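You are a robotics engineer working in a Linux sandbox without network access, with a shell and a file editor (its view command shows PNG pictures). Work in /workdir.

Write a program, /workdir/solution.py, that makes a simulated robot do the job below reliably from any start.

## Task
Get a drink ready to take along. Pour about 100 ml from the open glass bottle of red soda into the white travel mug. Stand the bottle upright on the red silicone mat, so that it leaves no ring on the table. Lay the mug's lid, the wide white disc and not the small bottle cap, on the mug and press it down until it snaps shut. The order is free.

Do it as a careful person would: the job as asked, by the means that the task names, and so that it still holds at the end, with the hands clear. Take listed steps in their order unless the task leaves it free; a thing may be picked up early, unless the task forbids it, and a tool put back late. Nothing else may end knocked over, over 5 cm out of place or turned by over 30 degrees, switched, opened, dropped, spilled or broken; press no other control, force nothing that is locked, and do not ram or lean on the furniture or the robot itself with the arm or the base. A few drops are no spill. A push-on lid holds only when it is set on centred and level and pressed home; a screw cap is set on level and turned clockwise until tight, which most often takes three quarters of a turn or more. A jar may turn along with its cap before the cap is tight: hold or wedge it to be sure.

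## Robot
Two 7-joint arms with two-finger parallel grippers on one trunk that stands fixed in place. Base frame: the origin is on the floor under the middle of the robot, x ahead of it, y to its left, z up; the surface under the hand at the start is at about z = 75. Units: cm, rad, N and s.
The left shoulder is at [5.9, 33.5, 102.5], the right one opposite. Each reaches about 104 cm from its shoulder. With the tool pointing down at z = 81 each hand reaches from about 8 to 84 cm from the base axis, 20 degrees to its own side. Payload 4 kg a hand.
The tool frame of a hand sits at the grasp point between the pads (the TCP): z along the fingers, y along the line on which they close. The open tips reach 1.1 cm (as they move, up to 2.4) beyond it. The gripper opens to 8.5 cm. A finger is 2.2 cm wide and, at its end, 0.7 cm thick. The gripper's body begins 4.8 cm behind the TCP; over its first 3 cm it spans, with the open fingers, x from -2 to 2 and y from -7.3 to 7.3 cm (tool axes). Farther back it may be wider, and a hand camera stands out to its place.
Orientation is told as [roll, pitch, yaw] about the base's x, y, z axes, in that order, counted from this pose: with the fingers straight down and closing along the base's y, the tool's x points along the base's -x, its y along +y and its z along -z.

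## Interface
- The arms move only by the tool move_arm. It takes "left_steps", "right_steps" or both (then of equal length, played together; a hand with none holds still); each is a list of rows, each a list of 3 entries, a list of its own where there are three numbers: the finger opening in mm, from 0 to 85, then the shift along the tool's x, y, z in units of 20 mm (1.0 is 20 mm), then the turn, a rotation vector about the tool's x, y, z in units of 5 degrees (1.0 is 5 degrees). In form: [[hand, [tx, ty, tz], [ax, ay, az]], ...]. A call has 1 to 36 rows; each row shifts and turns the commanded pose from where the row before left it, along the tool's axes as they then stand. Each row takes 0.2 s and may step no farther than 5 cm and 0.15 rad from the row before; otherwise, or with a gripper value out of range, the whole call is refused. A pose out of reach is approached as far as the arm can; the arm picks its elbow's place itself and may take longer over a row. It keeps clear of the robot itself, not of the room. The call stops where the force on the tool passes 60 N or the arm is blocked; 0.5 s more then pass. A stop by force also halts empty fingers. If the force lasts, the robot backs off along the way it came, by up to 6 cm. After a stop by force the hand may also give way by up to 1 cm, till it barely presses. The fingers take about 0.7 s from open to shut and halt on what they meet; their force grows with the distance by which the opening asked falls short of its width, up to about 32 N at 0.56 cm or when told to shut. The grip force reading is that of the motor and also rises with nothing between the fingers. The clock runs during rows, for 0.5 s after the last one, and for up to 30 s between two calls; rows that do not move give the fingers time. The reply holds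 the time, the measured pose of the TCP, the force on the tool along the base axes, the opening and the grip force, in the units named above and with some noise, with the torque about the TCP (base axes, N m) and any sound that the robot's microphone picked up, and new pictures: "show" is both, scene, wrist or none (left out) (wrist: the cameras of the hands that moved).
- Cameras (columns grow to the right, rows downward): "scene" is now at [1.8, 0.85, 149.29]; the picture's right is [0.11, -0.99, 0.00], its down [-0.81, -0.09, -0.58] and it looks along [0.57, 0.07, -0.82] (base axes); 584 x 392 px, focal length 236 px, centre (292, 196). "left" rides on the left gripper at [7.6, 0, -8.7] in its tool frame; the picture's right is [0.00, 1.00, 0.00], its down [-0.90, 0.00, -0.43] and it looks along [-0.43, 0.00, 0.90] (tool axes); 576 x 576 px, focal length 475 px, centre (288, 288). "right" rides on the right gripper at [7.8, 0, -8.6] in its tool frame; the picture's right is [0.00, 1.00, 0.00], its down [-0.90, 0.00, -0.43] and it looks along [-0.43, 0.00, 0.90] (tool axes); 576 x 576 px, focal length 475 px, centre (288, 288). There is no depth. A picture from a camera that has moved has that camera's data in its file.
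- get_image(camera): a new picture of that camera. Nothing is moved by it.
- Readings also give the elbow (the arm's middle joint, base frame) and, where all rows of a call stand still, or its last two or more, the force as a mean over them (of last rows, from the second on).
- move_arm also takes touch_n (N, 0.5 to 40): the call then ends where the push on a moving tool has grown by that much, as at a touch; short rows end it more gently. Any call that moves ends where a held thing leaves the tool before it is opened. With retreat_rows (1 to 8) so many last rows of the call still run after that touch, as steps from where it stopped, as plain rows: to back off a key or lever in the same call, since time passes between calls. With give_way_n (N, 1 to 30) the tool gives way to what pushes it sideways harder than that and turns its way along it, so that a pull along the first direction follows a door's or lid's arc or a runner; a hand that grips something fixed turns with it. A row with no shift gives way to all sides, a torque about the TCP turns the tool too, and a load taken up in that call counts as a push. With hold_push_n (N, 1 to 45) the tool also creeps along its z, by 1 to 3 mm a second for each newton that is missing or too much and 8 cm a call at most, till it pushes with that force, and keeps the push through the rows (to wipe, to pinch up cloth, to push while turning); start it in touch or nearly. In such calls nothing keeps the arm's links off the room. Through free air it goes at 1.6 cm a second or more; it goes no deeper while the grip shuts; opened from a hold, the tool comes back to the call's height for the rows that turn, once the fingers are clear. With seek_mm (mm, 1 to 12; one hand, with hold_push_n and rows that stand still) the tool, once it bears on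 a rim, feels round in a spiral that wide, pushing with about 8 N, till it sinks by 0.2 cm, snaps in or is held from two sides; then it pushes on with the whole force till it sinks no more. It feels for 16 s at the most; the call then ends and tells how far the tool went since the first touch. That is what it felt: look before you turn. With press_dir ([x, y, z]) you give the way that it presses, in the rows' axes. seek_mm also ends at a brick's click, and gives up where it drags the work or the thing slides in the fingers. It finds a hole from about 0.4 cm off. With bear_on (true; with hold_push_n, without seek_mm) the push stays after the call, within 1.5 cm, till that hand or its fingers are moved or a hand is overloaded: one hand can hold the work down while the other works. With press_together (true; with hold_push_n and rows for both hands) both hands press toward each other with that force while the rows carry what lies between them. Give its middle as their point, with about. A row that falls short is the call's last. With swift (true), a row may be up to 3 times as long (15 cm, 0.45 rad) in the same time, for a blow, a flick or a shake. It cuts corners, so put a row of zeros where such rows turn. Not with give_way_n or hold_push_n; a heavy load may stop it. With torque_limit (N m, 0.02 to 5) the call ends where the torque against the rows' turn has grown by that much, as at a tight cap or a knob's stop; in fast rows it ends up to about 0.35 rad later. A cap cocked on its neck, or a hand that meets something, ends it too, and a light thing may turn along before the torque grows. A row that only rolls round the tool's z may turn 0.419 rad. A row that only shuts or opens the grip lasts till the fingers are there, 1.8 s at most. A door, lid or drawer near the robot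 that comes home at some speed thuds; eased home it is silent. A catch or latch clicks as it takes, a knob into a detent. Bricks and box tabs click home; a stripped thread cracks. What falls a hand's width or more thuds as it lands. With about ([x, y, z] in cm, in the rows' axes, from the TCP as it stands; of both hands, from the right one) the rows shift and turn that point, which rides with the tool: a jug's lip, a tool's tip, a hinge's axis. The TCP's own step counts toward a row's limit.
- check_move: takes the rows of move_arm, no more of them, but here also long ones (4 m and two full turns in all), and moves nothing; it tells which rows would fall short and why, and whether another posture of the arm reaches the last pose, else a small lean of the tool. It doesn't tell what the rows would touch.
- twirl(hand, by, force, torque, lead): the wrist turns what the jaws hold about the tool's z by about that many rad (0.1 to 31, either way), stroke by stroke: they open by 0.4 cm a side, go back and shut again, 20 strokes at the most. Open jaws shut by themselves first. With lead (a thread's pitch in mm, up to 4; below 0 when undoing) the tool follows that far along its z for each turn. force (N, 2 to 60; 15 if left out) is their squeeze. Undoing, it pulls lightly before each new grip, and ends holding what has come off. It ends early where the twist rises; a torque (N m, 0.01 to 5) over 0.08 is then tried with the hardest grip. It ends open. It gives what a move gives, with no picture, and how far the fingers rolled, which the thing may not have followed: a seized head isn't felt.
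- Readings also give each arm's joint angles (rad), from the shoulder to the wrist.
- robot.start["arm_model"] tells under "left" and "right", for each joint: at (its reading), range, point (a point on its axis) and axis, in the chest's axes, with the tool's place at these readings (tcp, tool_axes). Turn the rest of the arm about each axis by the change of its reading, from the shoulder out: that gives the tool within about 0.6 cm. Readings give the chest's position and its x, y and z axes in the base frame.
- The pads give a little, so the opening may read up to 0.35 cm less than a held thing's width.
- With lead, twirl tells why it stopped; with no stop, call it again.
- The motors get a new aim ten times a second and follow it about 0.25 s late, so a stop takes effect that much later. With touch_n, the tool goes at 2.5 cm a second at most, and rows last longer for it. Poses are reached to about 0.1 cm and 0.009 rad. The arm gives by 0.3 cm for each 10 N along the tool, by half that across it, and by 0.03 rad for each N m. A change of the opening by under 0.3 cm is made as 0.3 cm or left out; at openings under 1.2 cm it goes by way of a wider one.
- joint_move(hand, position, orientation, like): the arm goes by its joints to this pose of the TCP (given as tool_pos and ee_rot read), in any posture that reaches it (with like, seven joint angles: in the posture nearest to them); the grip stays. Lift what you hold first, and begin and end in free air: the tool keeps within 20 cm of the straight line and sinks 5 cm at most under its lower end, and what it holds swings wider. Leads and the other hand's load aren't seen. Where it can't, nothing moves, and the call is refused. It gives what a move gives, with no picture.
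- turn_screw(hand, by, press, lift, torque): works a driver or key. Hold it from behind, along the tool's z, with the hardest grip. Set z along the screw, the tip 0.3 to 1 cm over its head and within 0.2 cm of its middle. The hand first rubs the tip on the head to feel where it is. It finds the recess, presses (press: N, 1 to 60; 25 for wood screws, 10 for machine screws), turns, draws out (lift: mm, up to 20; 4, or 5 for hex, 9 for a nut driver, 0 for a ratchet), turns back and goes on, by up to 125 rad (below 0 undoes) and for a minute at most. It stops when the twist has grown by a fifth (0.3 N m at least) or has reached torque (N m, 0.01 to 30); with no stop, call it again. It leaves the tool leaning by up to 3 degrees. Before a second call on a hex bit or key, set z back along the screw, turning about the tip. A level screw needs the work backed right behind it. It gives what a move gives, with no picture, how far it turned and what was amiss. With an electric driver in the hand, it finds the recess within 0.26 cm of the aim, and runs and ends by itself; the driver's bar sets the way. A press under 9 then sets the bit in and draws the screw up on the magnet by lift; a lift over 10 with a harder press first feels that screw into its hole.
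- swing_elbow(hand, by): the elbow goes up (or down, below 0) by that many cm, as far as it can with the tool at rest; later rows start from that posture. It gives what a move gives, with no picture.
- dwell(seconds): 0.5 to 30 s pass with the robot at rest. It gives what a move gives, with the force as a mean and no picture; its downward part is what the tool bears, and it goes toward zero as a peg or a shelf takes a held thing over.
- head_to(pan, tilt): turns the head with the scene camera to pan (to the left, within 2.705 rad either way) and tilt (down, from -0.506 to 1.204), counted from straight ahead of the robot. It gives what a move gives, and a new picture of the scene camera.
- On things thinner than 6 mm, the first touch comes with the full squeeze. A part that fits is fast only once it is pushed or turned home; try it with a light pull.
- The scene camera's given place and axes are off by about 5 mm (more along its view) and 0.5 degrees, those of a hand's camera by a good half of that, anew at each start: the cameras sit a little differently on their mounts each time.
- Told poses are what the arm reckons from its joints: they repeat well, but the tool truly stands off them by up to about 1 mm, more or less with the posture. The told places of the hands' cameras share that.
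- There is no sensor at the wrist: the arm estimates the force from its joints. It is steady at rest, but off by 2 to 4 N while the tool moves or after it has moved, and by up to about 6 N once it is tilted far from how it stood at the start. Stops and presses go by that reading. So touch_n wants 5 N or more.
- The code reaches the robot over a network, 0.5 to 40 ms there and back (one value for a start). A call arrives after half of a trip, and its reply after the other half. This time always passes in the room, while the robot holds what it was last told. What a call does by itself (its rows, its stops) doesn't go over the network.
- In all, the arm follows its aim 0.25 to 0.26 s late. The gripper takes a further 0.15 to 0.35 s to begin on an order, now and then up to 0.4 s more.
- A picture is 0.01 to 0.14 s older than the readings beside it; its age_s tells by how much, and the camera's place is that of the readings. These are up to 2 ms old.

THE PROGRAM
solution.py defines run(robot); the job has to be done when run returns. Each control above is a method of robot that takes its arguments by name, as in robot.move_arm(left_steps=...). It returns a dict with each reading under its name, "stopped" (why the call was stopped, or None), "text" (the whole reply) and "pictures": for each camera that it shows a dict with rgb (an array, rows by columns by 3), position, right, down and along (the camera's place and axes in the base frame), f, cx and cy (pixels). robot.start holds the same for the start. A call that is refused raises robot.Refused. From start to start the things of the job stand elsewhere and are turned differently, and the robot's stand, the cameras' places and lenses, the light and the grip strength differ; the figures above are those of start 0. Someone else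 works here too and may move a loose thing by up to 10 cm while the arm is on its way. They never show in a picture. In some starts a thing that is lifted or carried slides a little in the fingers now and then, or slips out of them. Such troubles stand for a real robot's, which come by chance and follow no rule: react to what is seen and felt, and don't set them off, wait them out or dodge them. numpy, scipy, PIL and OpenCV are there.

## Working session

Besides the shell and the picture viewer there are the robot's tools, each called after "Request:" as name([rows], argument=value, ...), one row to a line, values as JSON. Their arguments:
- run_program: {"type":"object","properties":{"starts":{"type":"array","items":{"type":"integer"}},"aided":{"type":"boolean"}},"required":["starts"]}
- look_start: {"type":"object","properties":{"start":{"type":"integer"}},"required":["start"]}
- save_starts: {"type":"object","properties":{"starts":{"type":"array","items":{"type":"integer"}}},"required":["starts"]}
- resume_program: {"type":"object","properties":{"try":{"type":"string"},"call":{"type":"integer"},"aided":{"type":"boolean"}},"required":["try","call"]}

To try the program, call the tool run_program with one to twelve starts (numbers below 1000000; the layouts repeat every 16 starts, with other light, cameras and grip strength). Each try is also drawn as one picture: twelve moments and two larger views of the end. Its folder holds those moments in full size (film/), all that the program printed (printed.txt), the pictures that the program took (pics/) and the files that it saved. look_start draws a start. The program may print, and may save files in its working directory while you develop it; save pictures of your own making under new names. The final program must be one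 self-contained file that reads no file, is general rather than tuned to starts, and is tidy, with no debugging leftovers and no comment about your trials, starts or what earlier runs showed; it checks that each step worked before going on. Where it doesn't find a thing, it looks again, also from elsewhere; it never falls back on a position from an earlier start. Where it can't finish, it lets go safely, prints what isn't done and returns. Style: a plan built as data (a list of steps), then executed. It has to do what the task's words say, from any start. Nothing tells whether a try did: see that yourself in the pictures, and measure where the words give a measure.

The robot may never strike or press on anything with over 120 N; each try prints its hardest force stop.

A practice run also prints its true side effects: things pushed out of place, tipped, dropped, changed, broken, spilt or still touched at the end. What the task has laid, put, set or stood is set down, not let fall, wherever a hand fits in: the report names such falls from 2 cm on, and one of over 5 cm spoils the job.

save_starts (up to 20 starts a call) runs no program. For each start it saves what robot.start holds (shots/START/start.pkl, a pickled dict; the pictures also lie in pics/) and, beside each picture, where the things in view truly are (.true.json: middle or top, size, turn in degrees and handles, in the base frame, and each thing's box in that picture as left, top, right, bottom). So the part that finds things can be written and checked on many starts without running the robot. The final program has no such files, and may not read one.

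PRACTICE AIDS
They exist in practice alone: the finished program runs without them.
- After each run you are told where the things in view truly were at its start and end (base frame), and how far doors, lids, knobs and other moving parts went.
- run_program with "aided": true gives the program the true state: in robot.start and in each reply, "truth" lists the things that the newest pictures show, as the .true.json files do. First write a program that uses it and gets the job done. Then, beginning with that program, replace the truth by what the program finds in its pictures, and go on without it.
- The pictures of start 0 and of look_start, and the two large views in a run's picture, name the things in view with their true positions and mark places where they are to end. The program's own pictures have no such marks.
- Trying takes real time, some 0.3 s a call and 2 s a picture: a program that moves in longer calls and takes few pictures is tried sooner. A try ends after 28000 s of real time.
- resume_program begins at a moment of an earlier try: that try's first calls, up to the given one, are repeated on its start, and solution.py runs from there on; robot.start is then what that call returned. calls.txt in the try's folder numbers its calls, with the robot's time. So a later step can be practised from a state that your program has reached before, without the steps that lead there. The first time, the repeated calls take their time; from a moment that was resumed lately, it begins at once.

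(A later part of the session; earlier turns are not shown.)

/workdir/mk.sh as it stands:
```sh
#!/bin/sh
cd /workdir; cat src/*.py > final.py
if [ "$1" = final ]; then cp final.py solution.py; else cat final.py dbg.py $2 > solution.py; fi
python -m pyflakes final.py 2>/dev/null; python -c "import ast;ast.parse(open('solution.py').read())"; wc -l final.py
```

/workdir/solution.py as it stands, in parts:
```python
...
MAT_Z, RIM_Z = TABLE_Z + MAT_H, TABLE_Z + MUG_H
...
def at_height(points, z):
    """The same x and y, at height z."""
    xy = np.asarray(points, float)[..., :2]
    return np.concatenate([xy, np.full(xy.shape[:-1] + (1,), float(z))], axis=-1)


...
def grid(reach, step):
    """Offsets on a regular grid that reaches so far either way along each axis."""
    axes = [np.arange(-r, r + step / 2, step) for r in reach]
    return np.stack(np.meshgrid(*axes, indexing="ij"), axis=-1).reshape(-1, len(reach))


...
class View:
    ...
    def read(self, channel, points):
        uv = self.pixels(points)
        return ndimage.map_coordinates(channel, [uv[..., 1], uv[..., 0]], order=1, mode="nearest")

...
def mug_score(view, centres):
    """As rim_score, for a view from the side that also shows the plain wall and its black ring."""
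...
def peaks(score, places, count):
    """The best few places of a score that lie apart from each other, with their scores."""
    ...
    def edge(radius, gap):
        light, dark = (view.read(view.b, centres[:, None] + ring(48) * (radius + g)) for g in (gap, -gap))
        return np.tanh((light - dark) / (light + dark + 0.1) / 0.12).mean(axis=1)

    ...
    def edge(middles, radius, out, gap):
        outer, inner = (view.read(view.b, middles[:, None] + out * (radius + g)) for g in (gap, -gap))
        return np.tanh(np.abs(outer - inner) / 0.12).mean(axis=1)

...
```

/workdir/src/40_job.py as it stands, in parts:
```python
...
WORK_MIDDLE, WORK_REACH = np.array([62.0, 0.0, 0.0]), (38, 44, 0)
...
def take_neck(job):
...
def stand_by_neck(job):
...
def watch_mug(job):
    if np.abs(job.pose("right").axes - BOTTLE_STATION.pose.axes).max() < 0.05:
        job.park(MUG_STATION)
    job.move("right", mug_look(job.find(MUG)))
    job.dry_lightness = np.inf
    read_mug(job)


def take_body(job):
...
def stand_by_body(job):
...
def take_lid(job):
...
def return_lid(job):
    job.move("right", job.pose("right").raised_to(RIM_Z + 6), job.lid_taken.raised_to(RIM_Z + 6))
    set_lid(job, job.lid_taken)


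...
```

```bash
cd /workdir && cat src/25_fit.py src/30_move.py
```

```text
def rim_outline(view, centres, gap):
    """The strength of the light rim's inner and outer edge, for rims with these centres."""
    def edge(radius, gap):
        light, dark = (view.read(view.b, centres[:, None] + ring(48) * (radius + g)) for g in (gap, -gap))
        return np.tanh((light - dark) / (light + dark + 0.1) / 0.12).mean(axis=1)

    return 0.6 * edge(MUG_INNER_R, gap) + 0.4 * edge(MUG_R, -gap)


def lid_outline(view, centres, gap):
    """The strength of the lid's top edge and the near half of its outer edge, round a plain face."""
    def edge(middles, radius, out, gap):
        outer, inner = (view.read(view.b, middles[:, None] + out * (radius + g)) for g in (gap, -gap))
        return np.tanh(np.abs(outer - inner) / 0.12).mean(axis=1)

    near_half = view.facing(centres, deg(np.linspace(-90, 90, 25)))
    edges = edge(centres, LID_TOP_R, ring(48), gap) + edge(centres - UP * LID_BEVEL, LID_R, near_half, gap)
    return (edges - edge(centres, LID_TOP_R - gap - 0.3, ring(24), 0.1)) / 2


def band_outline(view, feet, gap):
    """The strength of the red band's four edges, for bottles with these foot centres."""
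    def step(inside, outside):
        red, other = (view.read(view.purity, feet[:, None] + offsets) for offsets in (inside, outside))
        return np.tanh((red - other) / 0.2).mean(axis=1)

    wall = BOTTLE_R * view.facing(feet, deg(np.linspace(-65, 65, 13)))
    top = step(wall + UP * (BAND_HIGH - 1.5 * gap), wall + UP * (BAND_HIGH + 1.5 * gap))
    bottom = step(wall + UP * (BAND_LOW + 1.5 * gap), wall + UP * (BAND_LOW - 1.5 * gap))
    grazing = np.arccos(min(BOTTLE_R / apart(view.origin, feet.mean(axis=0)), 1))
    flanks = view.facing(feet, np.repeat([-grazing, grazing], 4))
    heights = UP * np.tile(np.linspace(BAND_LOW + 0.4, BAND_HIGH - 0.4, 4), 2)[:, None]
    sides = step(flanks * (BAND_R - gap) + heights, flanks * (BAND_R + gap) + heights)
    return (top + bottom + np.minimum(top, bottom) + sides) / 4


def best_outline(view, thing, guess, reach):
    """Searches round a guess, ever finer, for the strongest outline; returns its strength and place.

    The search runs across and along the line of sight, so the outline's size gives the distance.
    """
    mark = guess + UP * thing.mark_h
    sight = unit(mark - view.origin)
    across = unit(np.cross(sight, view.axes[1]))
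    axes = np.array([across, np.cross(sight, across), 3 * sight])
    for step, span in ((0.12, (reach, reach, 0.6)), (0.04, (0.16,) * 3), (0.012, (0.048,) * 3)):
        points = guess + grid(span, step) @ axes
        strength = thing.outline(view, points, max(step, 1.2 * view.pixel_size(mark)[0]))
        guess = points[strength.argmax()]
    return strength.max(), guess


def fit(view, thing, *guesses, reach=0.72, least=0.33):
    """A thing's exact place near one of the guesses, or None if no outline there is the thing's."""
    strength, place = max((best_outline(view, thing, guess, reach) for guess in guesses), key=lambda f: f[0])
    return place if strength > least else None


def locate(view, thing, near):
    """A thing's place in a close view, searched round a place at about its height; or None."""
    found = peaks(lambda part: thing.close_score(view, part), near + grid((13, 13, 0), 0.2), 3)
    guesses = [place for place, score in found if score > 0.2]
    return fit(view, thing, *guesses, least=0.52) if guesses else None


def stands_on_mat(view, foot):
    """Whether the mat shows all round the bottle's foot, as far round as the view goes."""
    around = foot + (BOTTLE_R + 0.9) * view.facing(foot, deg(np.linspace(-110, 110, 23)))
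    return np.mean(view.read(view.purity, around) > 0.24) > 0.9


def band_top(view, hand):
    """How far above the TCP, along the held bottle, its band seems to end; or None."""
    heights = np.arange(-2.0, 3.5, 0.03)
    angles = deg(np.linspace(-40, 40, 15))
    wall = BOTTLE_R * np.column_stack([np.zeros_like(angles), np.sin(angles), -np.cos(angles)])
    points = hand.at + (wall + heights[:, None, None] * [1, 0, 0]) @ hand.axes.T

    def purity(shift):
        return view.read(view.purity, points + hand.axes[:, 0] * shift)

    red = np.minimum(purity(-0.1), purity(-0.4))
    edge = ndimage.maximum_filter1d(red * (red - purity(0.1)), 11, axis=0)
    strength = ndimage.gaussian_filter1d(np.median(edge, axis=1), 3)
    return heights[strength.argmax()] if strength.max() > 0.25 else None


def inner_radius(depth):
    return MUG_INNER_R + (MUG_FLOOR_R - MUG_INNER_R) * depth / MUG_DEPTH


def floor_look(view, rim):
    """What covers the mug's floor: its purity of red, and its lightness against the rim's."""
    floor = rim - UP * MUG_DEPTH + np.concatenate([ring(36) * r for r in (0.6, 1.2, 1.8, 2.2, 2.6)])
    floor = floor[apart(view.crossing(floor, rim[2]), rim) < MUG_INNER_R - 0.2]
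    light = np.median(view.read(view.g, rim + ring(32) * (MUG_INNER_R + 0.12)))
    return np.median(view.read(view.purity, floor)), np.mean(view.read(view.g, floor)) / light


def soda_volume(view, rim):
    """The volume in ml up to the line where the mug's far wall darkens into the soda."""
    depths = np.arange(2.0, MUG_DEPTH + 0.6, 0.03)
    far = -view.facing(rim, deg(np.linspace(-60, 60, 25)))

    def wall(depths):
        return rim + far * inner_radius(depths)[:, None, None] - UP * depths[:, None, None]

    hidden = apart(view.crossing(wall(depths), rim[2]), rim) > MUG_INNER_R - 0.15
    shade = (view.read(view.g, wall(depths)) + 0.01) / (view.read(view.g, wall(depths - 0.8)) + 0.01)
    shade = np.ma.median(np.ma.array(shade, mask=hidden), axis=1).filled(1)
    depth = depths[(shade > 0.7) & (depths < depths[shade.argmin()])].max(initial=depths[0])
    return max(0.0, np.pi * inner_radius((depth + MUG_DEPTH) / 2) ** 2 * (MUG_DEPTH - depth))


# ---------------------------------------------------------------- poses

OPEN, SHUT = 85, 0
SHOULDER = np.array([5.9, -33.5, 102.5])    # the right one
WRIST_NEAR, WRIST_FAR, HAND_LENGTH = 29.0, 70.5, 31.0
CAMERA_AT, CAMERA_LEAN = np.array([7.7, 0.0, -8.65]), deg(25.5)
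DOWN_AXES = np.diag([-1.0, 1.0, -1.0])
HAND_CORNERS = np.array([[x, s * y, z] for s in (-1, 0, 1) for x, y, z in (
    (0, 5.5, 1), (2, 7.3, -5), (-2, 7.3, -5), (6, 2.2, -8), (10, 2.2, -7.5), (-4.5, 3, -10))], float)


class Pose(namedtuple("Pose", "at axes")):
    """The TCP's place and, as columns, the tool's axes."""

    def moved(self, shift):
        return Pose(self.at + shift, self.axes)

    def back(self, distance):
        return self.moved(-distance * self.axes[:, 2])

    def raised_to(self, z):
        return Pose(at_height(self.at, max(z, self.at[2])), self.axes)


def pointing(heading, pitch):
    return spokes(heading) * np.cos(pitch) - UP * np.sin(pitch)


def tool_axes(heading, pitch, camera_up=True):
    """Fingers that point along a heading, pitched down, and close along a level line."""
    z = pointing(heading, pitch)
    x = pointing(heading, pitch - np.pi / 2) * (1 if camera_up else -1)
    return np.column_stack([x, np.cross(z, x), z])


def camera_pose(camera_at, axes):
    return Pose(camera_at - axes @ CAMERA_AT, axes)


def in_reach(pose, slack=0.0):
    """Whether the right arm gets its wrist to where this pose needs it."""
    return WRIST_NEAR - slack < np.linalg.norm(pose.back(HAND_LENGTH).at - SHOULDER) < WRIST_FAR + slack


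def first_in_reach(angles, poses_for):
    """The first of the angles (degrees) at which the right arm reaches all poses; else the last."""
    return next((angle for angle in deg(angles) if all(map(in_reach, poses_for(angle)))), deg(angles[-1]))


def clear_pose(at, pitch, obstacles, leeway):
    """A right-hand pose, headed so that the hand stays clear of (place, radius, top) obstacles."""
    outward = bearing(SHOULDER, at)

    def merit(turn):
        corners = at + HAND_CORNERS @ tool_axes(outward + turn, pitch).T
        gaps = [np.maximum(apart(corners, place) - radius, corners[:, 2] - top).min()
                for place, radius, top in obstacles]
        return min([3.0] + gaps) - 0.4 * abs(turn)

    return Pose(at, tool_axes(outward + max(np.linspace(-leeway, leeway, 29), key=merit), pitch))


def rows_through(poses, opening, step, turn, eased):
    """The rows of move_arm that lead from the first pose through the others."""
    places = np.array([pose.at for pose in poses])
    turns = Rotation.from_matrix([pose.axes for pose in poses])
    legs = np.maximum(np.linalg.norm(np.diff(places, axis=0), axis=1) / step,
                      (turns[:-1].inv() * turns[1:]).magnitude() / turn)
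    marks = np.concatenate([[0], np.cumsum(legs + 1e-6)])
    share = np.linspace(0, 1, 1 + int(np.ceil(marks[-1] * (1.5 if eased else 1))))
    times = marks[-1] * np.clip(share ** 2 * (3 - 2 * share) if eased else share, 0, 1)
    places = np.column_stack([np.interp(times, marks, column) for column in places.T])
    turns = Slerp(marks, turns)(times)
    shifts = turns[:-1].inv().apply(np.diff(places, axis=0)) / 2
    twists = (turns[:-1].inv() * turns[1:]).as_rotvec() / deg(5)
    return [[opening, shift.tolist(), twist.tolist()] for shift, twist in zip(shifts, twists)]


# ---------------------------------------------------------------- the robot

Station = namedtuple("Station", "hand pose joints")
LEFT_STATION = Station("left", Pose(np.array([42.0, 46, 108]), tool_axes(deg(-65), 0)),
                       [-0.7, 0.7, 0, 1.9, 2.1, -1.5, -0.5])
BOTTLE_STATION = Station("right", Pose(np.array([33.0, -38, 116]), tool_axes(deg(30), deg(90), False)),
                         [0, 0.1, 0, 1.5, 0, 1.5, -2.5])
MUG_STATION = Station("right", Pose(np.array([33.0, -38, 116]), tool_axes(deg(20), deg(90))),
                      [0, 0.1, 0, 1.5, 0, 1.5, 0.5])
CLEAR_Z = TABLE_Z + 27.0                    # an empty hand passes over everything at this height


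class Setback(Exception):
    """A step did not work out; the message says how."""


class Hands:
    """The robot's controls, in terms of poses."""

    def __init__(self, robot):
        self.robot, self.state = robot, robot.start
        self.opening = {"left": OPEN, "right": OPEN}

    def call(self, control, **arguments):
        try:
            reply = getattr(self.robot, control)(**arguments)
        except self.robot.Refused as refusal:
            raise Setback(f"{control} was refused: {refusal}") from None
        self.state = {**self.state, **reply}
        return reply

    def pose(self, hand):
        axes = Rotation.from_euler("xyz", self.state[hand + "_ee_rot"]).as_matrix() @ DOWN_AXES
        return Pose(np.array(self.state[hand + "_tool_pos"], float), axes)

    def view(self, camera):
        return View(self.call("get_image", camera=camera)["pictures"][camera])

    def play(self, hand, rows, **options):
        """Runs the rows; returns why they were stopped, or None."""
        for first in range(0, len(rows), 36):
            stopped = self.call("move_arm", **{hand + "_steps": rows[first:first + 36]}, **options)["stopped"]
            if stopped:
                return stopped
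        return None

    def follow(self, hand, poses, step=4.5, turn=0.14):
        """Shifts and turns the hand as from the first pose through the others."""
        stopped = self.play(hand, rows_through(poses, self.opening[hand], step, turn, True))
        if stopped:
            raise Setback(f"the {hand} hand was {stopped}")

    def move(self, hand, *poses, within=0.5, **pace):
        """Leads the hand through the poses, and corrects what it misses the last one by."""
        for _ in range(3):
            self.follow(hand, [self.pose(hand), *poses], **pace)
            poses = poses[-1:]
            miss = np.linalg.norm(self.pose(hand).at - poses[0].at)
            if miss < within:
                return
        if miss > max(within, 1.0):
            raise Setback(f"the {hand} hand falls {miss:.1f} cm short of its aim")

    def lower(self, hand, low, high):
        """Lowers the hand until it bears on something, which is due between two TCP heights."""
        for _ in range(3):
            now = self.pose(hand)
            rows = rows_through([now, Pose(at_height(now.at, low), now.axes)], self.opening[hand], 0.2, 0.1, False)
            stopped = self.play(hand, rows, touch_n=8)
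            if not stopped or "as much as was asked" not in stopped:
                raise Setback(f"the {hand} hand was {stopped}" if stopped else f"the {hand} hand met no support")
            if self.pose(hand).at[2] < high:
                return
        raise Setback(f"something is in the way under the {hand} hand")

    def grip(self, hand, opening):
        """Opens or shuts the fingers; returns their width."""
        self.opening[hand] = opening
        self.play(hand, [[opening, [0, 0, 0], [0, 0, 0]]] * 4)
        return self.state[hand + "_width"]

    def take(self, hand, width):
        """Shuts the fingers on a thing that is about so wide."""
        found = self.grip(hand, SHUT)
        if abs(found - width) > 0.5:
            self.grip(hand, OPEN)
            raise Setback(f"the {hand} fingers met {found:.1f} cm where {width:.1f} cm were due")

    def holds(self, hand):
        return self.opening[hand] == SHUT and self.state[hand + "_width"] > 1.0

    def withdraw(self, hand):
        """Draws the empty hand up to a clear height; from the bottle, first back along the fingers."""
        now = self.pose(hand)
        if now.at[2] < CLEAR_Z - 3:
            camera_below = now.axes[2, 0] < -0.1
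            away = now.back(10) if hand == "left" or camera_below else now
            self.move(hand, away, away.raised_to(CLEAR_Z), within=2.5)

    def park(self, station):
        self.withdraw(station.hand)
        now, (at, axes) = self.pose(station.hand), station.pose
        if np.linalg.norm(now.at - at) > 1 or np.abs(now.axes - axes).max() > 0.05:
            turn = Rotation.from_matrix(axes @ DOWN_AXES).as_euler("xyz")
            reply = self.call("joint_move", hand=station.hand, position=at.tolist(),
                              orientation=turn.tolist(), like=station.joints)
            if reply["stopped"]:
                raise Setback(f"the {station.hand} hand was {reply['stopped']}")
```

```bash
cd /workdir && cat src/40_job.py
```

```text
# ---------------------------------------------------------------- finding the things


def pour_heading(rim):
    """The way the bottle points in pouring; near the robot it swings so that its foot stays clear."""
    return -deg(40) * ramp(rim[0], 48, 32)


def bottle_look(foot):
    heading = bearing(SHOULDER, foot) + deg(20)

    def pose(pitch):
        camera_at = at_height(foot, TABLE_Z + BAND_MIDDLE) - 32 * pointing(heading, 0.65 * pitch + deg(3))
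        return camera_pose(camera_at, tool_axes(heading, pitch, False))

    return pose(first_in_reach((55, 45, 35), lambda pitch: [pose(pitch)]))


def mug_look(rim):
    """From the side of the pouring bottle, steep enough to see the far edge of the mug's floor."""
    def pose(turn):
        heading = pour_heading(rim) + turn
        return camera_pose(at_height(rim, RIM_Z + 25) - 10 * spokes(heading), tool_axes(heading, deg(44)))

    return pose(first_in_reach((70, 85, 100, 115, 130, 55), lambda turn: [pose(turn)]))


def lid_look(top):
    return camera_pose(at_height(top, RIM_Z + 25), tool_axes(bearing(SHOULDER, top), deg(90) - CAMERA_LEAN))


Thing = namedtuple("Thing", "name heights mark_h far_score close_score outline look station")
BOTTLE = Thing("bottle", [TABLE_Z], BAND_MIDDLE, bottle_score, bottle_score, band_outline,
               bottle_look, BOTTLE_STATION)
MUG = Thing("mug", [RIM_Z], 0, mug_score, rim_score, rim_outline, mug_look, MUG_STATION)
LID = Thing("lid", [TABLE_Z + LID_H, RIM_Z + LID_H], 0, lid_score, lid_score, lid_outline,
            lid_look, MUG_STATION)
WORK_MIDDLE, WORK_REACH = np.array([62.0, 0.0, 0.0]), (38, 44, 0)
HEAD_TURNS = [(0.0, 0.9), (-0.3, 0.75), (0.3, 1.05)]


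class Job(Hands):
    """The robot with what it has learnt about the things, and what it has achieved."""

    def __init__(self, robot):
        super().__init__(robot)
        self.places = {}                    # by name: the bottle's foot, the rim's and the lid's centre
        self.achieved = set()
        self.put_down = None                # the step that puts down what a hand holds
        self.spot = None                    # the bottle's place on the mat
        self.neck_pitch = None              # the right hand's pitch on the bottle's neck
        self.band_seen = None               # band_top at the moment of the left hand's grip
        self.grip_h = BODY_GRIP_H           # the left hand's height on the bottle
        self.tilt_reached = 0.0             # the bottle has given what it gives up to this tilt
        self.dry_lightness = np.inf         # of the mug's bare floor; zero once soda has been seen on it
        self.lid_pitch = None               # the right hand's pitch on the lid
        self.lid_taken = None               # the pose in which the lid was gripped
        self.bumps = []                     # obstacles that the fingers have met beside the lid
        self.lid_bias = np.zeros(3)         # how far off centre the lid has come to lie so far

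    def call(self, control, **arguments):
        """As Hands.call; also listens for the lid's snap."""
        reply = super().call(control, **arguments)
        heard = [line for line in reply["text"].splitlines() if line.startswith("heard")]
        if self.put_down is return_lid and any("snap" in line for line in heard):
            self.achieved.add(CLOSED)
        return reply

    def scene_views(self):
        for pan, tilt in HEAD_TURNS:
            yield View(self.call("head_to", pan=pan, tilt=tilt)["pictures"]["scene"])

    def hints(self, thing):
        """Where to look for a thing: where it was, where the head sees its like, then all over."""
        if thing.name in self.places:
            yield self.places[thing.name]
        self.park(thing.station)
        tried = []
        for view in self.scene_views():
            for z in thing.heights:
                places = at_height(WORK_MIDDLE, z) + grid(WORK_REACH, 0.4)
                for place, score in peaks(lambda part: thing.far_score(view, part), places, 3):
                    if score > 0.3 and all(np.linalg.norm(place - other) > 5 for other in tried):
                        tried.append(place)
                        yield place
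        for z in thing.heights:
            yield from at_height(WORK_MIDDLE, z) + grid((10, 20, 0), 20) - [8, 8, 0]

    def find(self, thing):
        """Finds a thing with the right hand's camera, which ends up looking straight at it."""
        for place in self.hints(thing):
            for _ in range(3):
                look = thing.look(place)
                if not in_reach(look, slack=3):
                    break
                self.move("right", look, within=3.0)
                view = self.view("right")
                levels = sorted(thing.heights, key=lambda z: abs(z - place[2]))
                found = (locate(view, thing, at_height(place, z)) for z in levels)
                aimed, place = place, next((p for p in found if p is not None), None)
                if place is None:
                    break
                if apart(place, aimed) < 3:
                    self.places[thing.name] = place
                    return place
        self.places.pop(thing.name, None)
        raise Setback(f"the {thing.name} is nowhere to be seen")


# ---------------------------------------------------------------- steps: the bottle onto the mat

NECK_GRIP_H, NECK_WIDTH = 19.9, 2.75
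BODY_GRIP_H, BODY_WIDTH = 8.5, 5.95
CARRY_Z = RIM_Z + 2.0                       # the height of a carried bottle's foot


def choose_spot(job):
    """Finds the mat and, on its middle line, a place for the bottle with room beside the mug."""
    job.park(LEFT_STATION)
    job.park(BOTTLE_STATION)
    places = at_height(WORK_MIDDLE, MAT_Z) + grid(WORK_REACH, 0.8)
    for view in job.scene_views():
        (centre, score), heading = max(
            ((peaks(lambda p: mat_score(view, p, heading), places, 1)[0], heading)
             for heading in deg(np.arange(-90, 90, 10))), key=lambda found: found[0][1])
        if score > 0.55:
            [(mug, _)] = peaks(lambda p: mug_score(view, p), at_height(WORK_MIDDLE, RIM_Z) + grid(WORK_REACH, 0.4), 1)
            spots = centre + np.arange(-6, 6)[:, None] * spokes(heading)
            job.spot = spots[(np.minimum(apart(spots, mug), 13) - 0.2 * apart(spots, centre)).argmax()]
            return
    raise Setback("the mat is nowhere to be seen")


def neck_pose(foot, pitch):
    return Pose(foot + UP * NECK_GRIP_H, tool_axes(bearing(SHOULDER, foot) + deg(20), pitch, False))


def lifted(foot):
    """Where a bottle's foot is lifted to: above the mug's height, and a little nearer."""
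    return at_height(foot, CARRY_Z) - 3 * spokes(bearing(SHOULDER, foot))


def take_neck(job):
    foot = at_height(job.find(BOTTLE), TABLE_Z)
    feet = [foot, lifted(foot), at_height(job.spot, CARRY_Z), job.spot]
    job.neck_pitch = first_in_reach((70, 60, 50, 40, 35, 25), lambda pitch: [neck_pose(f, pitch) for f in feet])
    grip = neck_pose(foot, job.neck_pitch)
    job.move("right", grip.back(6), grip, within=0.25, step=2.5)
    job.take("right", NECK_WIDTH)
    job.put_down = stand_by_neck
    job.move("right", grip.moved(UP * 7), neck_pose(lifted(foot), job.neck_pitch), within=1.5, step=2.5)


def stand_by_neck(job):
    down = neck_pose(job.spot, job.neck_pitch)
    carry_z = CARRY_Z + NECK_GRIP_H
    if apart(job.pose("right").at, down.at) > 2:
        job.move("right", job.pose("right").raised_to(carry_z), down.raised_to(carry_z), within=1.5, step=3.5)
    job.move("right", down.moved(UP * 3.2), step=2.5)
    job.lower("right", down.at[2] - 1.5, down.at[2] + 2.6)
    job.grip("right", OPEN)
    job.places["bottle"] = job.spot
    job.park(MUG_STATION)


def body_pose(foot, grip_h=BODY_GRIP_H):
    return Pose(foot + UP * grip_h, tool_axes(deg(-75), 0))


def look_at_bottle(job):
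    """Looks from the left hand whether the bottle stands on the mat, and exactly where."""
    job.achieved.discard(ON_MAT)
    for back, rise in ((14, 5), (20, 12)):
        job.move("left", body_pose(job.places["bottle"]).back(back).moved(UP * rise))
        view = job.view("left")
        foot = locate(view, BOTTLE, at_height(job.places["bottle"], MAT_Z))
        if foot is not None:
            job.places["bottle"] = at_height(foot, MAT_Z)
            if stands_on_mat(view, foot):
                job.achieved.add(ON_MAT)
                return


def check_bottle(job):
    look_at_bottle(job)
    if ON_MAT not in job.achieved:
        raise Setback("the bottle is not seen standing on the mat")


# ---------------------------------------------------------------- steps: pouring

TARGET_ML, SHORTFALL_ML = 100.0, 4.0
FIRST_TILT, LAST_TILT = deg(58), deg(105)
LEAST_STEP, MOST_STEP = deg(0.35), deg(3)
TILT_PER_ML = deg(1 / 30)                   # a little less than the bottle needs where it flows fastest


def read_mug(job):
    """One look into the mug: the soda's volume in ml, or None while light foam covers it."""
    view = job.view("right")
    rim = fit(view, MUG, job.places["mug"])
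    if rim is None:
        raise Setback("the mug is no longer where it was")
    job.places["mug"] = rim
    purity, lightness = floor_look(view, rim)
    if purity > 0.25:
        job.dry_lightness = 0.0
        return soda_volume(view, rim)
    if lightness < 1.25 * job.dry_lightness:
        job.dry_lightness = lightness
        return 0.0
    return None


def settled_volume(job):
    """Waits until the flow has stopped and the foam has gone, and reads the volume."""
    before = 0.0
    for wait in (3, 4, 3, 3, 3, 3, 4, 6, 10):
        job.call("dwell", seconds=wait)
        volume = read_mug(job)
        if volume is not None and before is not None and abs(volume - before) < 2.5:
            return volume
        before = volume
    raise Setback("the level in the mug cannot be read")


def watch_mug(job):
    if np.abs(job.pose("right").axes - BOTTLE_STATION.pose.axes).max() < 0.05:
        job.park(MUG_STATION)
    job.move("right", mug_look(job.find(MUG)))
    job.dry_lightness = np.inf
    read_mug(job)


def take_body(job):
    check_bottle(job)
    job.spot = job.places["bottle"]
    grip = body_pose(job.spot)
    job.move("left", grip.back(7), grip, within=0.25, step=2.5)
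    job.take("left", BODY_WIDTH)
    job.put_down, job.grip_h = stand_by_body, BODY_GRIP_H
    job.achieved.discard(ON_MAT)
    job.band_seen = band_top(job.view("left"), job.pose("left"))
    job.move("left", body_pose(at_height(job.spot, CARRY_Z)), step=2.5)


def measure_grip(job):
    """Sees how far the bottle has slid along in the left hand; False if that cannot be told."""
    band = band_top(job.view("left"), job.pose("left"))
    known = band is not None and job.band_seen is not None and job.state["left_width"] > BODY_WIDTH - 0.5
    if known:
        job.grip_h = BODY_GRIP_H + job.band_seen - band
    return known


def check_grip(job):
    if not measure_grip(job) or abs(job.grip_h - BODY_GRIP_H) > 2.5:
        raise Setback("the bottle has slid too far in the hand")


def pour_pose(job, tilt):
    """The left hand's pose that holds the tilted bottle's lip just over the mug's mouth."""
    rim = job.places["mug"]
    heading = pour_heading(rim)
    along, under = pointing(heading, tilt - np.pi / 2), pointing(heading, tilt)
    lip = at_height(rim, RIM_Z + 2.2) - 0.8 * spokes(heading)
    axes = np.column_stack([along, under, np.cross(along, under)]) * [1, -1, -1]
    return Pose(lip - MOUTH_R * under - (BOTTLE_H - job.grip_h) * along, axes).raised_to(TABLE_Z + 14.5)


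def beside_mug(job):
    """The bottle upright at carrying height, next to the mug."""
    return Pose(at_height(pour_pose(job, FIRST_TILT).at, CARRY_Z + BODY_GRIP_H), pour_pose(job, 0).axes)


def pour(job):
    """Tilts the bottle step by step; at each tilt the flow stops by itself and the level is read."""
    read_mug(job)
    job.move("left", beside_mug(job), step=3.5)
    check_grip(job)
    tilt, volume = FIRST_TILT, settled_volume(job)
    held = pour_pose(job, tilt)
    job.move("left", held, within=0.25, turn=0.09)
    while volume < TARGET_ML - SHORTFALL_ML:
        tilt += np.clip((TARGET_ML - volume) * TILT_PER_ML, LEAST_STEP, MOST_STEP)
        tilt = max(tilt, job.tilt_reached - MOST_STEP)
        if tilt > LAST_TILT:
            raise Setback(f"the bottle runs dry with {volume:.0f} ml in the mug")
        check_grip(job)
        before, held = held, pour_pose(job, tilt)
        job.follow("left", [before, held], step=0.3, turn=LEAST_STEP)
        volume, job.tilt_reached = settled_volume(job), max(tilt, job.tilt_reached)
    job.achieved.add(POURED)
    print(f"The mug holds {volume:.0f} ml.")


def stand_by_body(job):
    down = body_pose(job.spot)
    if job.pose("left").axes[2, 0] < 0.95:
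        job.move("left", pour_pose(job, FIRST_TILT), beside_mug(job), turn=0.1)
    if apart(job.pose("left").at, down.at) > 2:
        job.move("left", down.raised_to(CARRY_Z + BODY_GRIP_H), step=3.5)
    if measure_grip(job):
        job.move("left", body_pose(job.spot, job.grip_h + 2.8), step=2.5)
        job.lower("left", down.at[2] - 2.0, job.spot[2] + job.grip_h + 2.4)
    else:
        job.lower("left", down.at[2] - 2.0, job.spot[2] + BOTTLE_H)
    job.grip("left", OPEN)
    job.places["bottle"] = job.spot
    job.move("left", job.pose("left").back(8), step=2.5)


def park_left(job):
    job.park(LEFT_STATION)


# ---------------------------------------------------------------- steps: the lid

LID_WIDTH, LID_CENTRED = 7.0, 0.16
FINGER_HALF_WIDTH, OPEN_TIP, SHUT_TIP = 1.1, 1.1, 2.4
PRESS_N = 38


def lowest_tip(axes, tip):
    """From the TCP to the lowest place of the finger tips, which reach so far beyond it."""
    return tip * axes[:, 2] - FINGER_HALF_WIDTH * axes[:, 0] * (axes[2, 0] > 0.05)


def lid_grip(job, top, pitch, leeway):
    """The pose that grips a lid with its top face here, clear of the mug and the bottle."""
    obstacles = [(job.places["bottle"], BOTTLE_R, MAT_Z + BOTTLE_H), *job.bumps]
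    if top[2] < RIM_Z:
        obstacles.append((job.places["mug"], MUG_R, RIM_Z))
    axes = clear_pose(top, pitch, obstacles, leeway).axes
    tip = lowest_tip(axes, OPEN_TIP)
    return Pose(top - UP * (LID_H - 0.45) - tip * [0.5, 0.5, 1], axes)


def over_mug(job, pitch):
    """The pose that sets a lid on the mug, and one above from which the rim shows past the lid."""
    rim = at_height(job.places["mug"], RIM_Z)
    down = lid_grip(job, rim + UP * LID_H, pitch, deg(50))
    sight = down.axes @ [-np.sin(deg(8.5)), 0, np.cos(deg(8.5))]
    camera_h = 9.0 + (down.axes @ CAMERA_AT)[2]
    return down, camera_pose(rim + sight * camera_h / sight[2], down.axes)


def feel_for_table(job, grip):
    """The grip pose with the finger tips just off the table; notes where they meet something else."""
    job.move("right", grip.moved(UP * 1.2), within=0.15, step=2)
    try:
        job.lower("right", grip.at[2] - 1.2, grip.at[2] + 0.35)
    except Setback:
        job.bumps += [(grip.at + side * grip.axes[:, 1], 1.0, TABLE_Z + 6) for side in (-5.5, 5.5)]
        raise
    return job.pose("right").moved(UP * 0.45)


def take_lid(job):
    job.find(LID)
    seen = job.places.pop("lid")
    on_mug = seen[2] > RIM_Z - 2
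    if on_mug:
        job.places["mug"] = seen - UP * LID_H
    else:
        job.find(MUG)
        job.lid_bias = np.zeros(3)
    job.lid_pitch = first_in_reach((90, 80, 70, 60, 50), lambda pitch: over_mug(job, pitch))
    top_z, leeway = (RIM_Z + LID_H, deg(50)) if on_mug else (TABLE_Z + LID_H, deg(130))
    grip = lid_grip(job, at_height(seen, top_z), job.lid_pitch, leeway)
    if not on_mug:
        job.move("right", grip.raised_to(CLEAR_Z - 2), within=1.0)
    job.move("right", grip.moved(UP * 4.5))
    top = fit(job.view("right"), LID, at_height(seen, top_z), reach=1.44)
    if top is None:
        raise Setback("the lid is no longer where it was")
    grip = grip.moved(at_height(top - seen, 0))
    if not on_mug:
        grip = feel_for_table(job, grip)
    job.move("right", grip, within=0.15, step=2)
    job.take("right", LID_WIDTH)
    job.put_down, job.lid_taken = return_lid, job.pose("right")
    job.move("right", job.pose("right").raised_to(RIM_Z + 6), step=3)


def set_lid(job, down):
    job.move("right", down.moved(UP * 1.5), within=0.08, step=3)
    job.lower("right", down.at[2] - 1.8, down.at[2] + 1.0)
    job.grip("right", OPEN)


def return_lid(job):
    job.move("right", job.pose("right").raised_to(RIM_Z + 6), job.lid_taken.raised_to(RIM_Z + 6))
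    set_lid(job, job.lid_taken)


def lay_lid(job):
    """Sees the lid and the rim in one picture, sets the one on the other and checks the result."""
    for _ in range(3):
        down, above = over_mug(job, job.lid_pitch)
        job.move("right", above, within=0.25)
        view, hand, aimed = job.view("right"), job.pose("right"), at_height(job.places["mug"], RIM_Z)
        rim = fit(view, MUG, aimed, reach=1.44)
        rim = locate(view, MUG, aimed) if rim is None else rim
        top = fit(view, LID, hand.at - UP * 0.5, reach=1.44)
        if not job.holds("right") or rim is None or top is None:
            raise Setback("the lid in the hand or the mug's rim is not seen")
        job.places["mug"] = rim
        if apart(rim, aimed) < 1.5:
            break
    job.places["lid"] = rim + UP * LID_H
    set_lid(job, Pose(at_height(hand.at + rim - top - job.lid_bias, down.at[2]), down.axes))
    job.move("right", job.pose("right").moved(UP * 3), above, within=0.25, step=3)
    top = fit(job.view("right"), LID, job.places["lid"], reach=1.44)
    if top is None:
        raise Setback("the lid is not seen on the mug")
    if apart(top, rim) > LID_CENTRED and CLOSED not in job.achieved:
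        job.lid_bias += at_height(top - rim, 0) * 0.7
        raise Setback(f"the lid lies {apart(top, rim):.2f} cm off centre")


def press_lid(job):
    """Presses straight down on the lid's middle with shut fingers, and listens for the snap."""
    axes = job.pose("right").axes
    touch = Pose(at_height(job.places["lid"], RIM_Z + LID_H) - lowest_tip(axes, SHUT_TIP), axes)
    job.grip("right", SHUT)
    job.move("right", touch.moved(UP * 1.2), within=0.15, step=3)
    job.lower("right", touch.at[2] - 1.0, touch.at[2] + 0.6)
    job.play("right", [[SHUT, [0, 0, 0], [0, 0, 0]]] * 18, hold_push_n=PRESS_N, press_dir=(-axes[2]).tolist())
    job.move("right", touch.moved(UP * 4), step=2)
    job.grip("right", OPEN)
    if CLOSED not in job.achieved:
        raise Setback("the lid did not snap")


def park_right(job):
    job.park(MUG_STATION)


# ---------------------------------------------------------------- the plan

ON_MAT = "stand the bottle on the mat"
POURED = "pour 100 ml into the mug"
CLOSED = "snap the lid onto the mug"
ATTEMPTS = 8

Step = namedtuple("Step", "goal action")
PLAN = [
    Step(ON_MAT, choose_spot),
    Step(ON_MAT, take_neck),
    Step(ON_MAT, stand_by_neck),
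    Step(ON_MAT, check_bottle),
    Step(POURED, watch_mug),
    Step(POURED, take_body),
    Step(POURED, pour),
    Step(POURED, stand_by_body),
    Step(POURED, check_bottle),
    Step(CLOSED, park_left),
    Step(CLOSED, take_lid),
    Step(CLOSED, lay_lid),
    Step(CLOSED, press_lid),
    Step(CLOSED, park_right),
]


def let_go(job):
    """Puts down what a hand holds, and draws both hands clear."""
    job.call("dwell", seconds=1.0)
    if job.holds("left") or job.holds("right"):
        job.put_down(job)
    for hand in ("right", "left"):
        if job.opening[hand] != OPEN:
            job.grip(hand, OPEN)
    job.withdraw("right")
    if job.put_down is stand_by_body and ON_MAT not in job.achieved:
        job.withdraw("left")
        look_at_bottle(job)
    job.park(LEFT_STATION)


def open_goals(job):
    return [goal for goal in dict.fromkeys(step.goal for step in PLAN) if goal not in job.achieved]


def run(robot):
    """Runs the steps of the first open goal; after a setback, lets go and takes stock again."""
    job, attempts = Job(robot), Counter()
    while open_goals(job) and attempts[open_goals(job)[0]] < ATTEMPTS:
        goal = open_goals(job)[0]
        attempts[goal] += 1
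        try:
            for step in PLAN:
                if step.goal == goal:
                    step.action(job)
        except Setback as setback:
            print(f"Setback in {step.action.__name__}: {setback}.")
            for _ in range(3):
                try:
                    let_go(job)
                    break
                except Setback as hindrance:
                    print(f"Setback in letting go: {hindrance}.")
            else:
                break
    print("Not done: " + "; ".join(open_goals(job)) + "." if open_goals(job) else "The drink is ready.")
```

```bash
cd /workdir && python - <<'E'
import re
p='src/40_job.py'; s=open(p).read()
def rep(a,b):
    global s
    assert s.count(a)==1,(a,s.count(a))
    s=s.replace(a,b)
rep('''            [(mug, _)] = peaks(lambda p: mug_score(view, p), at_height(WORK_MIDDLE, RIM_Z) + grid(WORK_REACH, 0.4), 1)
''','''            rims = at_height(WORK_MIDDLE, RIM_Z) + grid(WORK_REACH, 0.4)
            [(mug, _)] = peaks(lambda p: mug_score(view, p), rims, 1)
''')
rep('def take_neck(job):\n','def take_neck(job):\n    """Grips the bottle\'s neck with the right hand and lifts it above the other things."""\n')
rep('def stand_by_neck(job):\n','def stand_by_neck(job):\n    """Carries the bottle to its place on the mat and lowers it until the mat bears it."""\n')
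rep('def watch_mug(job):\n','def watch_mug(job):\n    """Turns the right hand\'s camera up and leads it to where it can read the level in the mug."""\n')
rep('def take_body(job):\n','def take_body(job):\n    """Grips the bottle\'s body with the left hand and lifts it off the mat."""\n')
rep('def stand_by_body(job):\n','def stand_by_body(job):\n    """Rights the bottle, carries it back and lowers it until the mat bears it."""\n')
rep('def take_lid(job):\n','def take_lid(job):\n    """Finds the lid, on the table or lying loose on the mug, and lifts it by its edge."""\n')
rep('def return_lid(job):\n','def return_lid(job):\n    """Sets the lid down again where it was taken."""\n')
open(p,'w').write(s)
E
./mk.sh final; awk 'length>116' solution.py
```

```text
1012 final.py
```

Request:
run_program(starts=[100,101,102,103,104,105,106,107])

```text
start 100: the program ran to its end; ended at 300 s after 147 calls; force stops 0; side effects: none; picture: runs/015_start100/film.png
truly, at the start (base frame, cm): cranberry soda bottle middle [62.5, -13.8, 85.6], turned 52.0 degrees; white travel mug middle [68.4, -2.9, 81.3], turned -81.0 degrees; silicone iron rest middle [45.0, 20.0, 75.2], turned 180.0 degrees; bottle cap middle [45.0, -30.0, 75.6], turned 180.0 degrees; mug lid middle [37.0, -5.0, 75.5], turned 180.0 degrees; dial middle [60.0, 3.0, 79.8], turned to 0.0 degrees (shut 0.0, open 355.0); bottle cap middle [77.3, 3.6, 94.5], turned 170.0 degrees; kitchen timer middle [60.0, 3.0, 76.7], turned -90.0 degrees; spare palette middle [65.5, 18.5, 75.8], turned 180.0 degrees
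truly, at the end (base frame, cm): cranberry soda bottle middle [44.2, 19.6, 86.0], turned 87.0 degrees; white travel mug middle [68.5, -2.9, 81.3], turned -81.0 degrees; silicone iron rest middle [45.0, 20.0, 75.2], turned 180.0 degrees; used round brush middle [36.0, -60.1, 84.1], turned -180.0 degrees; used flat brush middle [35.5, -61.0, 84.6], turned 180.0 degrees; used filbert brush middle [36.2, -62.0, 83.6], turned 180.0 degrees; forest practice board middle [65.5, 40.0, 75.3], turned -90.0 degrees; bottle cap middle [45.0, -30.0, 75.6], turned 180.0 degrees; lake practice board middle [65.5, 60.0, 75.3], turned -90.0 degrees; brown brush pot middle [38.0, -61.0, 80.2], turned 180.0 degrees; stoneware jar middle [40.0, 80.0, 80.2], turned 180.0 degrees
truly, parts that move: dial turns from 0 (shut) to 355 (open) degrees: 0 at the start, 0 to 0 on the way, 0 at the end
The mug holds 97 ml.
The drink is ready.

start 101: the program ran to its end; ended at 378 s after 195 calls; force stops 0; side effects: none; picture: runs/015_start101/film.png
truly, at the start (base frame, cm): cranberry soda bottle middle [75.5, -10.9, 85.6], turned -131.0 degrees; white travel mug middle [53.8, -13.0, 81.3], turned 101.0 degrees; silicone iron rest middle [50.0, 15.0, 75.2], turned 180.0 degrees; bottle cap middle [50.0, -35.0, 75.6], turned 180.0 degrees; mug lid middle [42.0, -10.0, 75.5], turned 180.0 degrees
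truly, at the end (base frame, cm): cranberry soda bottle middle [49.9, 14.4, 86.0], turned -90.0 degrees; white travel mug middle [53.8, -13.0, 81.3], turned 101.0 degrees; silicone iron rest middle [50.0, 15.0, 75.2], turned 180.0 degrees; stoneware jar middle [45.0, 75.0, 80.2], turned 180.0 degrees; used round brush middle [41.0, -65.1, 84.1], turned -180.0 degrees; mug lid middle [53.8, -13.0, 88.1], turned 176.0 degrees; bottle cap middle [50.0, -35.0, 75.6], turned 180.0 degrees; lake practice board middle [70.5, 55.0, 75.3], turned -90.0 degrees; forest practice board middle [70.5, 35.0, 75.3], turned -90.0 degrees
truly, parts that move: dial turns from 0 (shut) to 355 (open) degrees: 0 at the start, 0 to 0 on the way, 0 at the end
Setback in take_neck: the right hand was stopped in row 5 (right hand): the held thing left the tool; the commanded pose is now the measured one.
Setback in pour: the bottle has slid too far in the hand.
The mug holds 166 ml.
The drink is ready.

start 102: the program ran to its end; ended at 268 s after 141 calls; force stops 0; side effects: none; picture: runs/015_start102/film.png
truly, at the start (base frame, cm): cranberry soda bottle middle [70.7, -9.9, 85.6], turned -135.0 degrees; white travel mug middle [42.7, 5.0, 81.3], turned 108.0 degrees; silicone iron rest middle [45.0, 20.0, 75.2], turned 180.0 degrees; used round brush middle [36.0, -60.1, 84.1], turned -180.0 degrees; used flat brush middle [35.5, -61.0, 84.6], turned 180.0 degrees; used filbert brush middle [36.2, -62.0, 83.6], turned 180.0 degrees; brown brush pot middle [38.0, -61.0, 80.2], turned 180.0 degrees; dial middle [60.0, 3.0, 79.8], turned to 0.0 degrees (shut 0.0, open 355.0); spare palette middle [65.5, 18.5, 75.8], turned 180.0 degrees; kitchen timer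 middle [60.0, 3.0, 76.7], turned -90.0 degrees; bottle cap middle [77.3, 3.6, 94.5], turned 170.0 degrees
truly, at the end (base frame, cm): cranberry soda bottle middle [44.2, 19.5, 86.0], turned -99.0 degrees; white travel mug middle [42.7, 5.0, 81.3], turned 108.0 degrees; silicone iron rest middle [45.0, 20.0, 75.2], turned 180.0 degrees; used round brush middle [36.0, -60.1, 84.1], turned -180.0 degrees; used flat brush middle [35.5, -61.0, 84.6], turned 180.0 degrees; forest practice board middle [65.5, 40.0, 75.3], turned -90.0 degrees; used filbert brush middle [36.2, -62.0, 83.6], turned 180.0 degrees; lake practice board middle [65.5, 60.0, 75.3], turned -90.0 degrees; bottle cap middle [45.0, -30.0, 75.6], turned 180.0 degrees; brown brush pot middle [38.0, -61.0, 80.2], turned 180.0 degrees; stoneware jar middle [40.0, 80.0, 80.2], turned 180.0 degrees
truly, parts that move: dial turns from 0 (shut) to 355 (open) degrees: 0 at the start, 0 to 0 on the way, 0 at the end
The mug holds 98 ml.
The drink is ready.

start 103: the program ran to its end; ended at 335 s after 164 calls; force stops 0; side effects: none; picture: runs/015_start103/film.png
truly, at the start (base frame, cm): cranberry soda bottle middle [67.5, -22.9, 85.6], turned -157.0 degrees; white travel mug middle [59.8, -11.3, 81.3], turned -24.0 degrees; silicone iron rest middle [45.0, 15.0, 75.2], turned 180.0 degrees; dial middle [60.0, -2.0, 79.8], turned to 0.0 degrees (shut 0.0, open 355.0); bottle cap middle [77.3, -1.4, 94.5], turned 170.0 degrees; kitchen timer middle [60.0, -2.0, 76.7], turned -90.0 degrees; mug lid middle [37.0, -10.0, 75.5], turned 180.0 degrees; spare palette middle [65.5, 13.5, 75.8], turned 180.0 degrees; green soda bottle middle [77.3, -1.4, 84.9], turned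 170.0 degrees; nozzle cap middle [81.6, 7.3, 85.0], turned 180.0 degrees; bottle cap middle [45.0, -35.0, 75.6], turned 180.0 degrees
truly, at the end (base frame, cm): cranberry soda bottle middle [45.3, 14.4, 86.0], turned -120.0 degrees; white travel mug middle [59.9, -11.3, 81.3], turned -24.0 degrees; silicone iron rest middle [45.0, 15.0, 75.2], turned 180.0 degrees; stoneware jar middle [40.0, 75.0, 80.2], turned 180.0 degrees; lake practice board middle [65.5, 55.0, 75.3], turned -90.0 degrees; forest practice board middle [65.5, 35.0, 75.3], turned -90.0 degrees; used round brush middle [36.0, -65.1, 84.1], turned -180.0 degrees; bottle cap middle [45.0, -35.0, 75.6], turned 180.0 degrees
truly, parts that move: dial turns from 0 (shut) to 355 (open) degrees: 0 at the start, 0 to 0 on the way, 0 at the end
Setback in pour: the bottle has slid too far in the hand.
The mug holds 97 ml.
The drink is ready.

start 104: the program ran to its end; ended at 120 s after 63 calls; force stops 0; side effects: soda is still touched; picture: runs/015_start104/film.png
truly, at the start (base frame, cm): cranberry soda bottle middle [72.4, -13.1, 85.6], turned -1.0 degrees; white travel mug middle [54.0, -20.3, 81.3], turned -133.0 degrees; silicone iron rest middle [45.0, 15.0, 75.2], turned 180.0 degrees; bottle cap middle [45.0, -35.0, 75.6], turned 180.0 degrees; mug lid middle [37.0, -10.0, 75.5], turned 180.0 degrees
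truly, at the end (base frame, cm): cranberry soda bottle middle [43.5, 11.5, 86.0], turned 29.0 degrees; white travel mug middle [54.0, -20.3, 81.3], turned -133.0 degrees; silicone iron rest middle [45.0, 15.0, 75.2], turned 180.0 degrees; bottle cap middle [45.0, -35.0, 75.6], turned 180.0 degrees; dial middle [60.0, -2.0, 79.8], turned to 0.0 degrees (shut 0.0, open 355.0); kitchen timer middle [60.0, -2.0, 76.7], turned -90.0 degrees; spare palette middle [65.5, 13.5, 75.8], turned -180.0 degrees; mug lid middle [37.0, -10.0, 75.5], turned 180.0 degrees; small painted cloth middle [68.5, -41.2, 75.1], its own corners [[82.5, -35.5, 75.0], [57.9, -30.3, 75.1], [54.5, -46.9, 75.0], [79.0, -52.1, 75.0]], 100% lying open; nozzle cap middle [78.9, -16.8, 85.0], turned 180.0 degrees; bottle cap middle [77.3, -1.4, 94.5], turned 170.0 degrees; white squeeze bottle middle [78.9, -16.8, 79.4], turned 180.0 degrees; forest practice board middle [65.5, 35.0, 75.3], turned -90.0 degrees; blue brush middle [64.9, -54.5, 75.3], turned 7.0 degrees; spare water cup middle [82.5, -31.5, 78.7], turned -160.0 degrees; green soda bottle middle [77.3, -1.4, 84.9], turned 170.0 degrees
truly, parts that move: dial turns from 0 (shut) to 355 (open) degrees: 0 at the start, 0 to 0 on the way, 0 at the end
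Setback in take_body: the left hand was stopped in row 6 (left hand): the held thing left the tool; the commanded pose is now the measured one.
Setback in take_body: the left hand was stopped in row 8 (left hand): the held thing left the tool; the commanded pose is now the measured one.
Setback in letting go: something is in the way under the left hand.
Setback in letting go: something is in the way under the left hand.
Setback in letting go: something is in the way under the left hand.
Not done: stand the bottle on the mat; pour 100 ml into the mug; snap the lid onto the mug.

start 105: the program ran to its end; ended at 310 s after 155 calls; force stops 0; side effects: none; picture: runs/015_start105/film.png
truly, at the start (base frame, cm): cranberry soda bottle middle [73.8, -16.9, 85.6], turned -84.0 degrees; white travel mug middle [59.2, -17.1, 81.3], turned 36.0 degrees; silicone iron rest middle [50.0, 10.0, 75.2], turned 180.0 degrees; mug lid middle [42.0, -15.0, 75.5], turned 180.0 degrees; dial middle [65.0, -7.0, 79.8], turned to 0.0 degrees (shut 0.0, open 355.0)
truly, at the end (base frame, cm): cranberry soda bottle middle [50.2, 10.4, 86.0], turned -53.0 degrees; white travel mug middle [59.3, -17.1, 81.3], turned 36.0 degrees; silicone iron rest middle [50.0, 10.0, 75.2], turned 180.0 degrees; stoneware jar middle [45.0, 70.0, 80.2], turned -180.0 degrees; lake practice board middle [70.5, 50.0, 75.3], turned -90.0 degrees; bottle cap middle [50.0, -40.0, 75.6], turned -180.0 degrees; mug lid middle [59.3, -17.1, 88.1], turned 170.0 degrees
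truly, parts that move: dial turns from 0 (shut) to 355 (open) degrees: 0 at the start, 0 to 0 on the way, 0 at the end
The mug holds 102 ml.
The drink is ready.

start 106: the program ran to its end; ended at 272 s after 133 calls; force stops 0; side effects: none; picture: runs/015_start106/film.png
truly, at the start (base frame, cm): cranberry soda bottle middle [62.7, -16.6, 85.6], turned 93.0 degrees; white travel mug middle [35.4, -20.9, 81.3], turned -147.0 degrees; silicone iron rest middle [45.0, 15.0, 75.2], turned 180.0 degrees; bottle cap middle [45.0, -35.0, 75.6], turned -180.0 degrees; used round brush middle [36.0, -65.1, 84.1], turned -180.0 degrees; dial middle [60.0, -2.0, 79.8], turned to 0.0 degrees (shut 0.0, open 355.0)
truly, at the end (base frame, cm): cranberry soda bottle middle [44.9, 14.4, 86.0], turned 120.0 degrees; white travel mug middle [35.4, -20.9, 81.3], turned -147.0 degrees; silicone iron rest middle [45.0, 15.0, 75.2], turned -180.0 degrees; mug lid middle [35.4, -20.9, 88.0], turned 129.0 degrees; stoneware jar middle [40.0, 75.0, 80.2], turned -180.0 degrees; lake practice board middle [65.5, 55.0, 75.3], turned -90.0 degrees; forest practice board middle [65.5, 35.0, 75.3], turned -90.0 degrees; used round brush middle [36.0, -65.1, 84.1], turned -180.0 degrees; bottle cap middle [45.0, -35.0, 75.6], turned -180.0 degrees
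truly, parts that move: dial turns from 0 (shut) to 355 (open) degrees: 0 at the start, 0 to 0 on the way, 0 at the end
The mug holds 104 ml.
The drink is ready.

start 107: the program ran to its end; ended at 284 s after 139 calls; force stops 0; side effects: none; picture: runs/015_start107/film.png
truly, at the start (base frame, cm): cranberry soda bottle middle [67.5, -27.9, 85.6], turned 0.0 degrees; white travel mug middle [48.4, -13.3, 81.3], turned 62.0 degrees; silicone iron rest middle [45.0, 10.0, 75.2], turned 180.0 degrees; dial middle [60.0, -7.0, 79.8], turned to 0.0 degrees (shut 0.0, open 355.0); bottle cap middle [77.3, -6.4, 94.5], turned 170.0 degrees; kitchen timer middle [60.0, -7.0, 76.7], turned -90.0 degrees; mug lid middle [37.0, -15.0, 75.5], turned 180.0 degrees; spare palette middle [65.5, 8.5, 75.8], turned 180.0 degrees; bottle cap middle [45.0, -40.0, 75.6], turned 180.0 degrees; green soda bottle middle [77.3, -6.4, 84.9], turned 170.0 degrees; nozzle cap middle [81.6, 2.3, 85.0], turned 180.0 degrees
truly, at the end (base frame, cm): cranberry soda bottle middle [43.7, 8.9, 86.0], turned 44.0 degrees; white travel mug middle [48.5, -13.3, 81.3], turned 62.0 degrees; silicone iron rest middle [45.0, 10.0, 75.2], turned 180.0 degrees; stoneware jar middle [40.0, 70.0, 80.2], turned 180.0 degrees; mug lid middle [48.5, -13.3, 88.1], turned -120.0 degrees; lake practice board middle [65.5, 50.0, 75.3], turned -90.0 degrees; bottle cap middle [45.0, -40.0, 75.6], turned 180.0 degrees; forest practice board middle [65.5, 30.0, 75.3], turned -90.0 degrees; work card middle [63.0, 67.0, 75.0], turned -90.0 degrees
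truly, parts that move: dial turns from 0 (shut) to 355 (open) degrees: 0 at the start, 0 to 0 on the way, 0 at the end; lamp button slides from 0 (shut) to 2 (open) mm: -0 at the start, -0 to -0 on the way, -0 at the end
The mug holds 97 ml.
The drink is ready.
```

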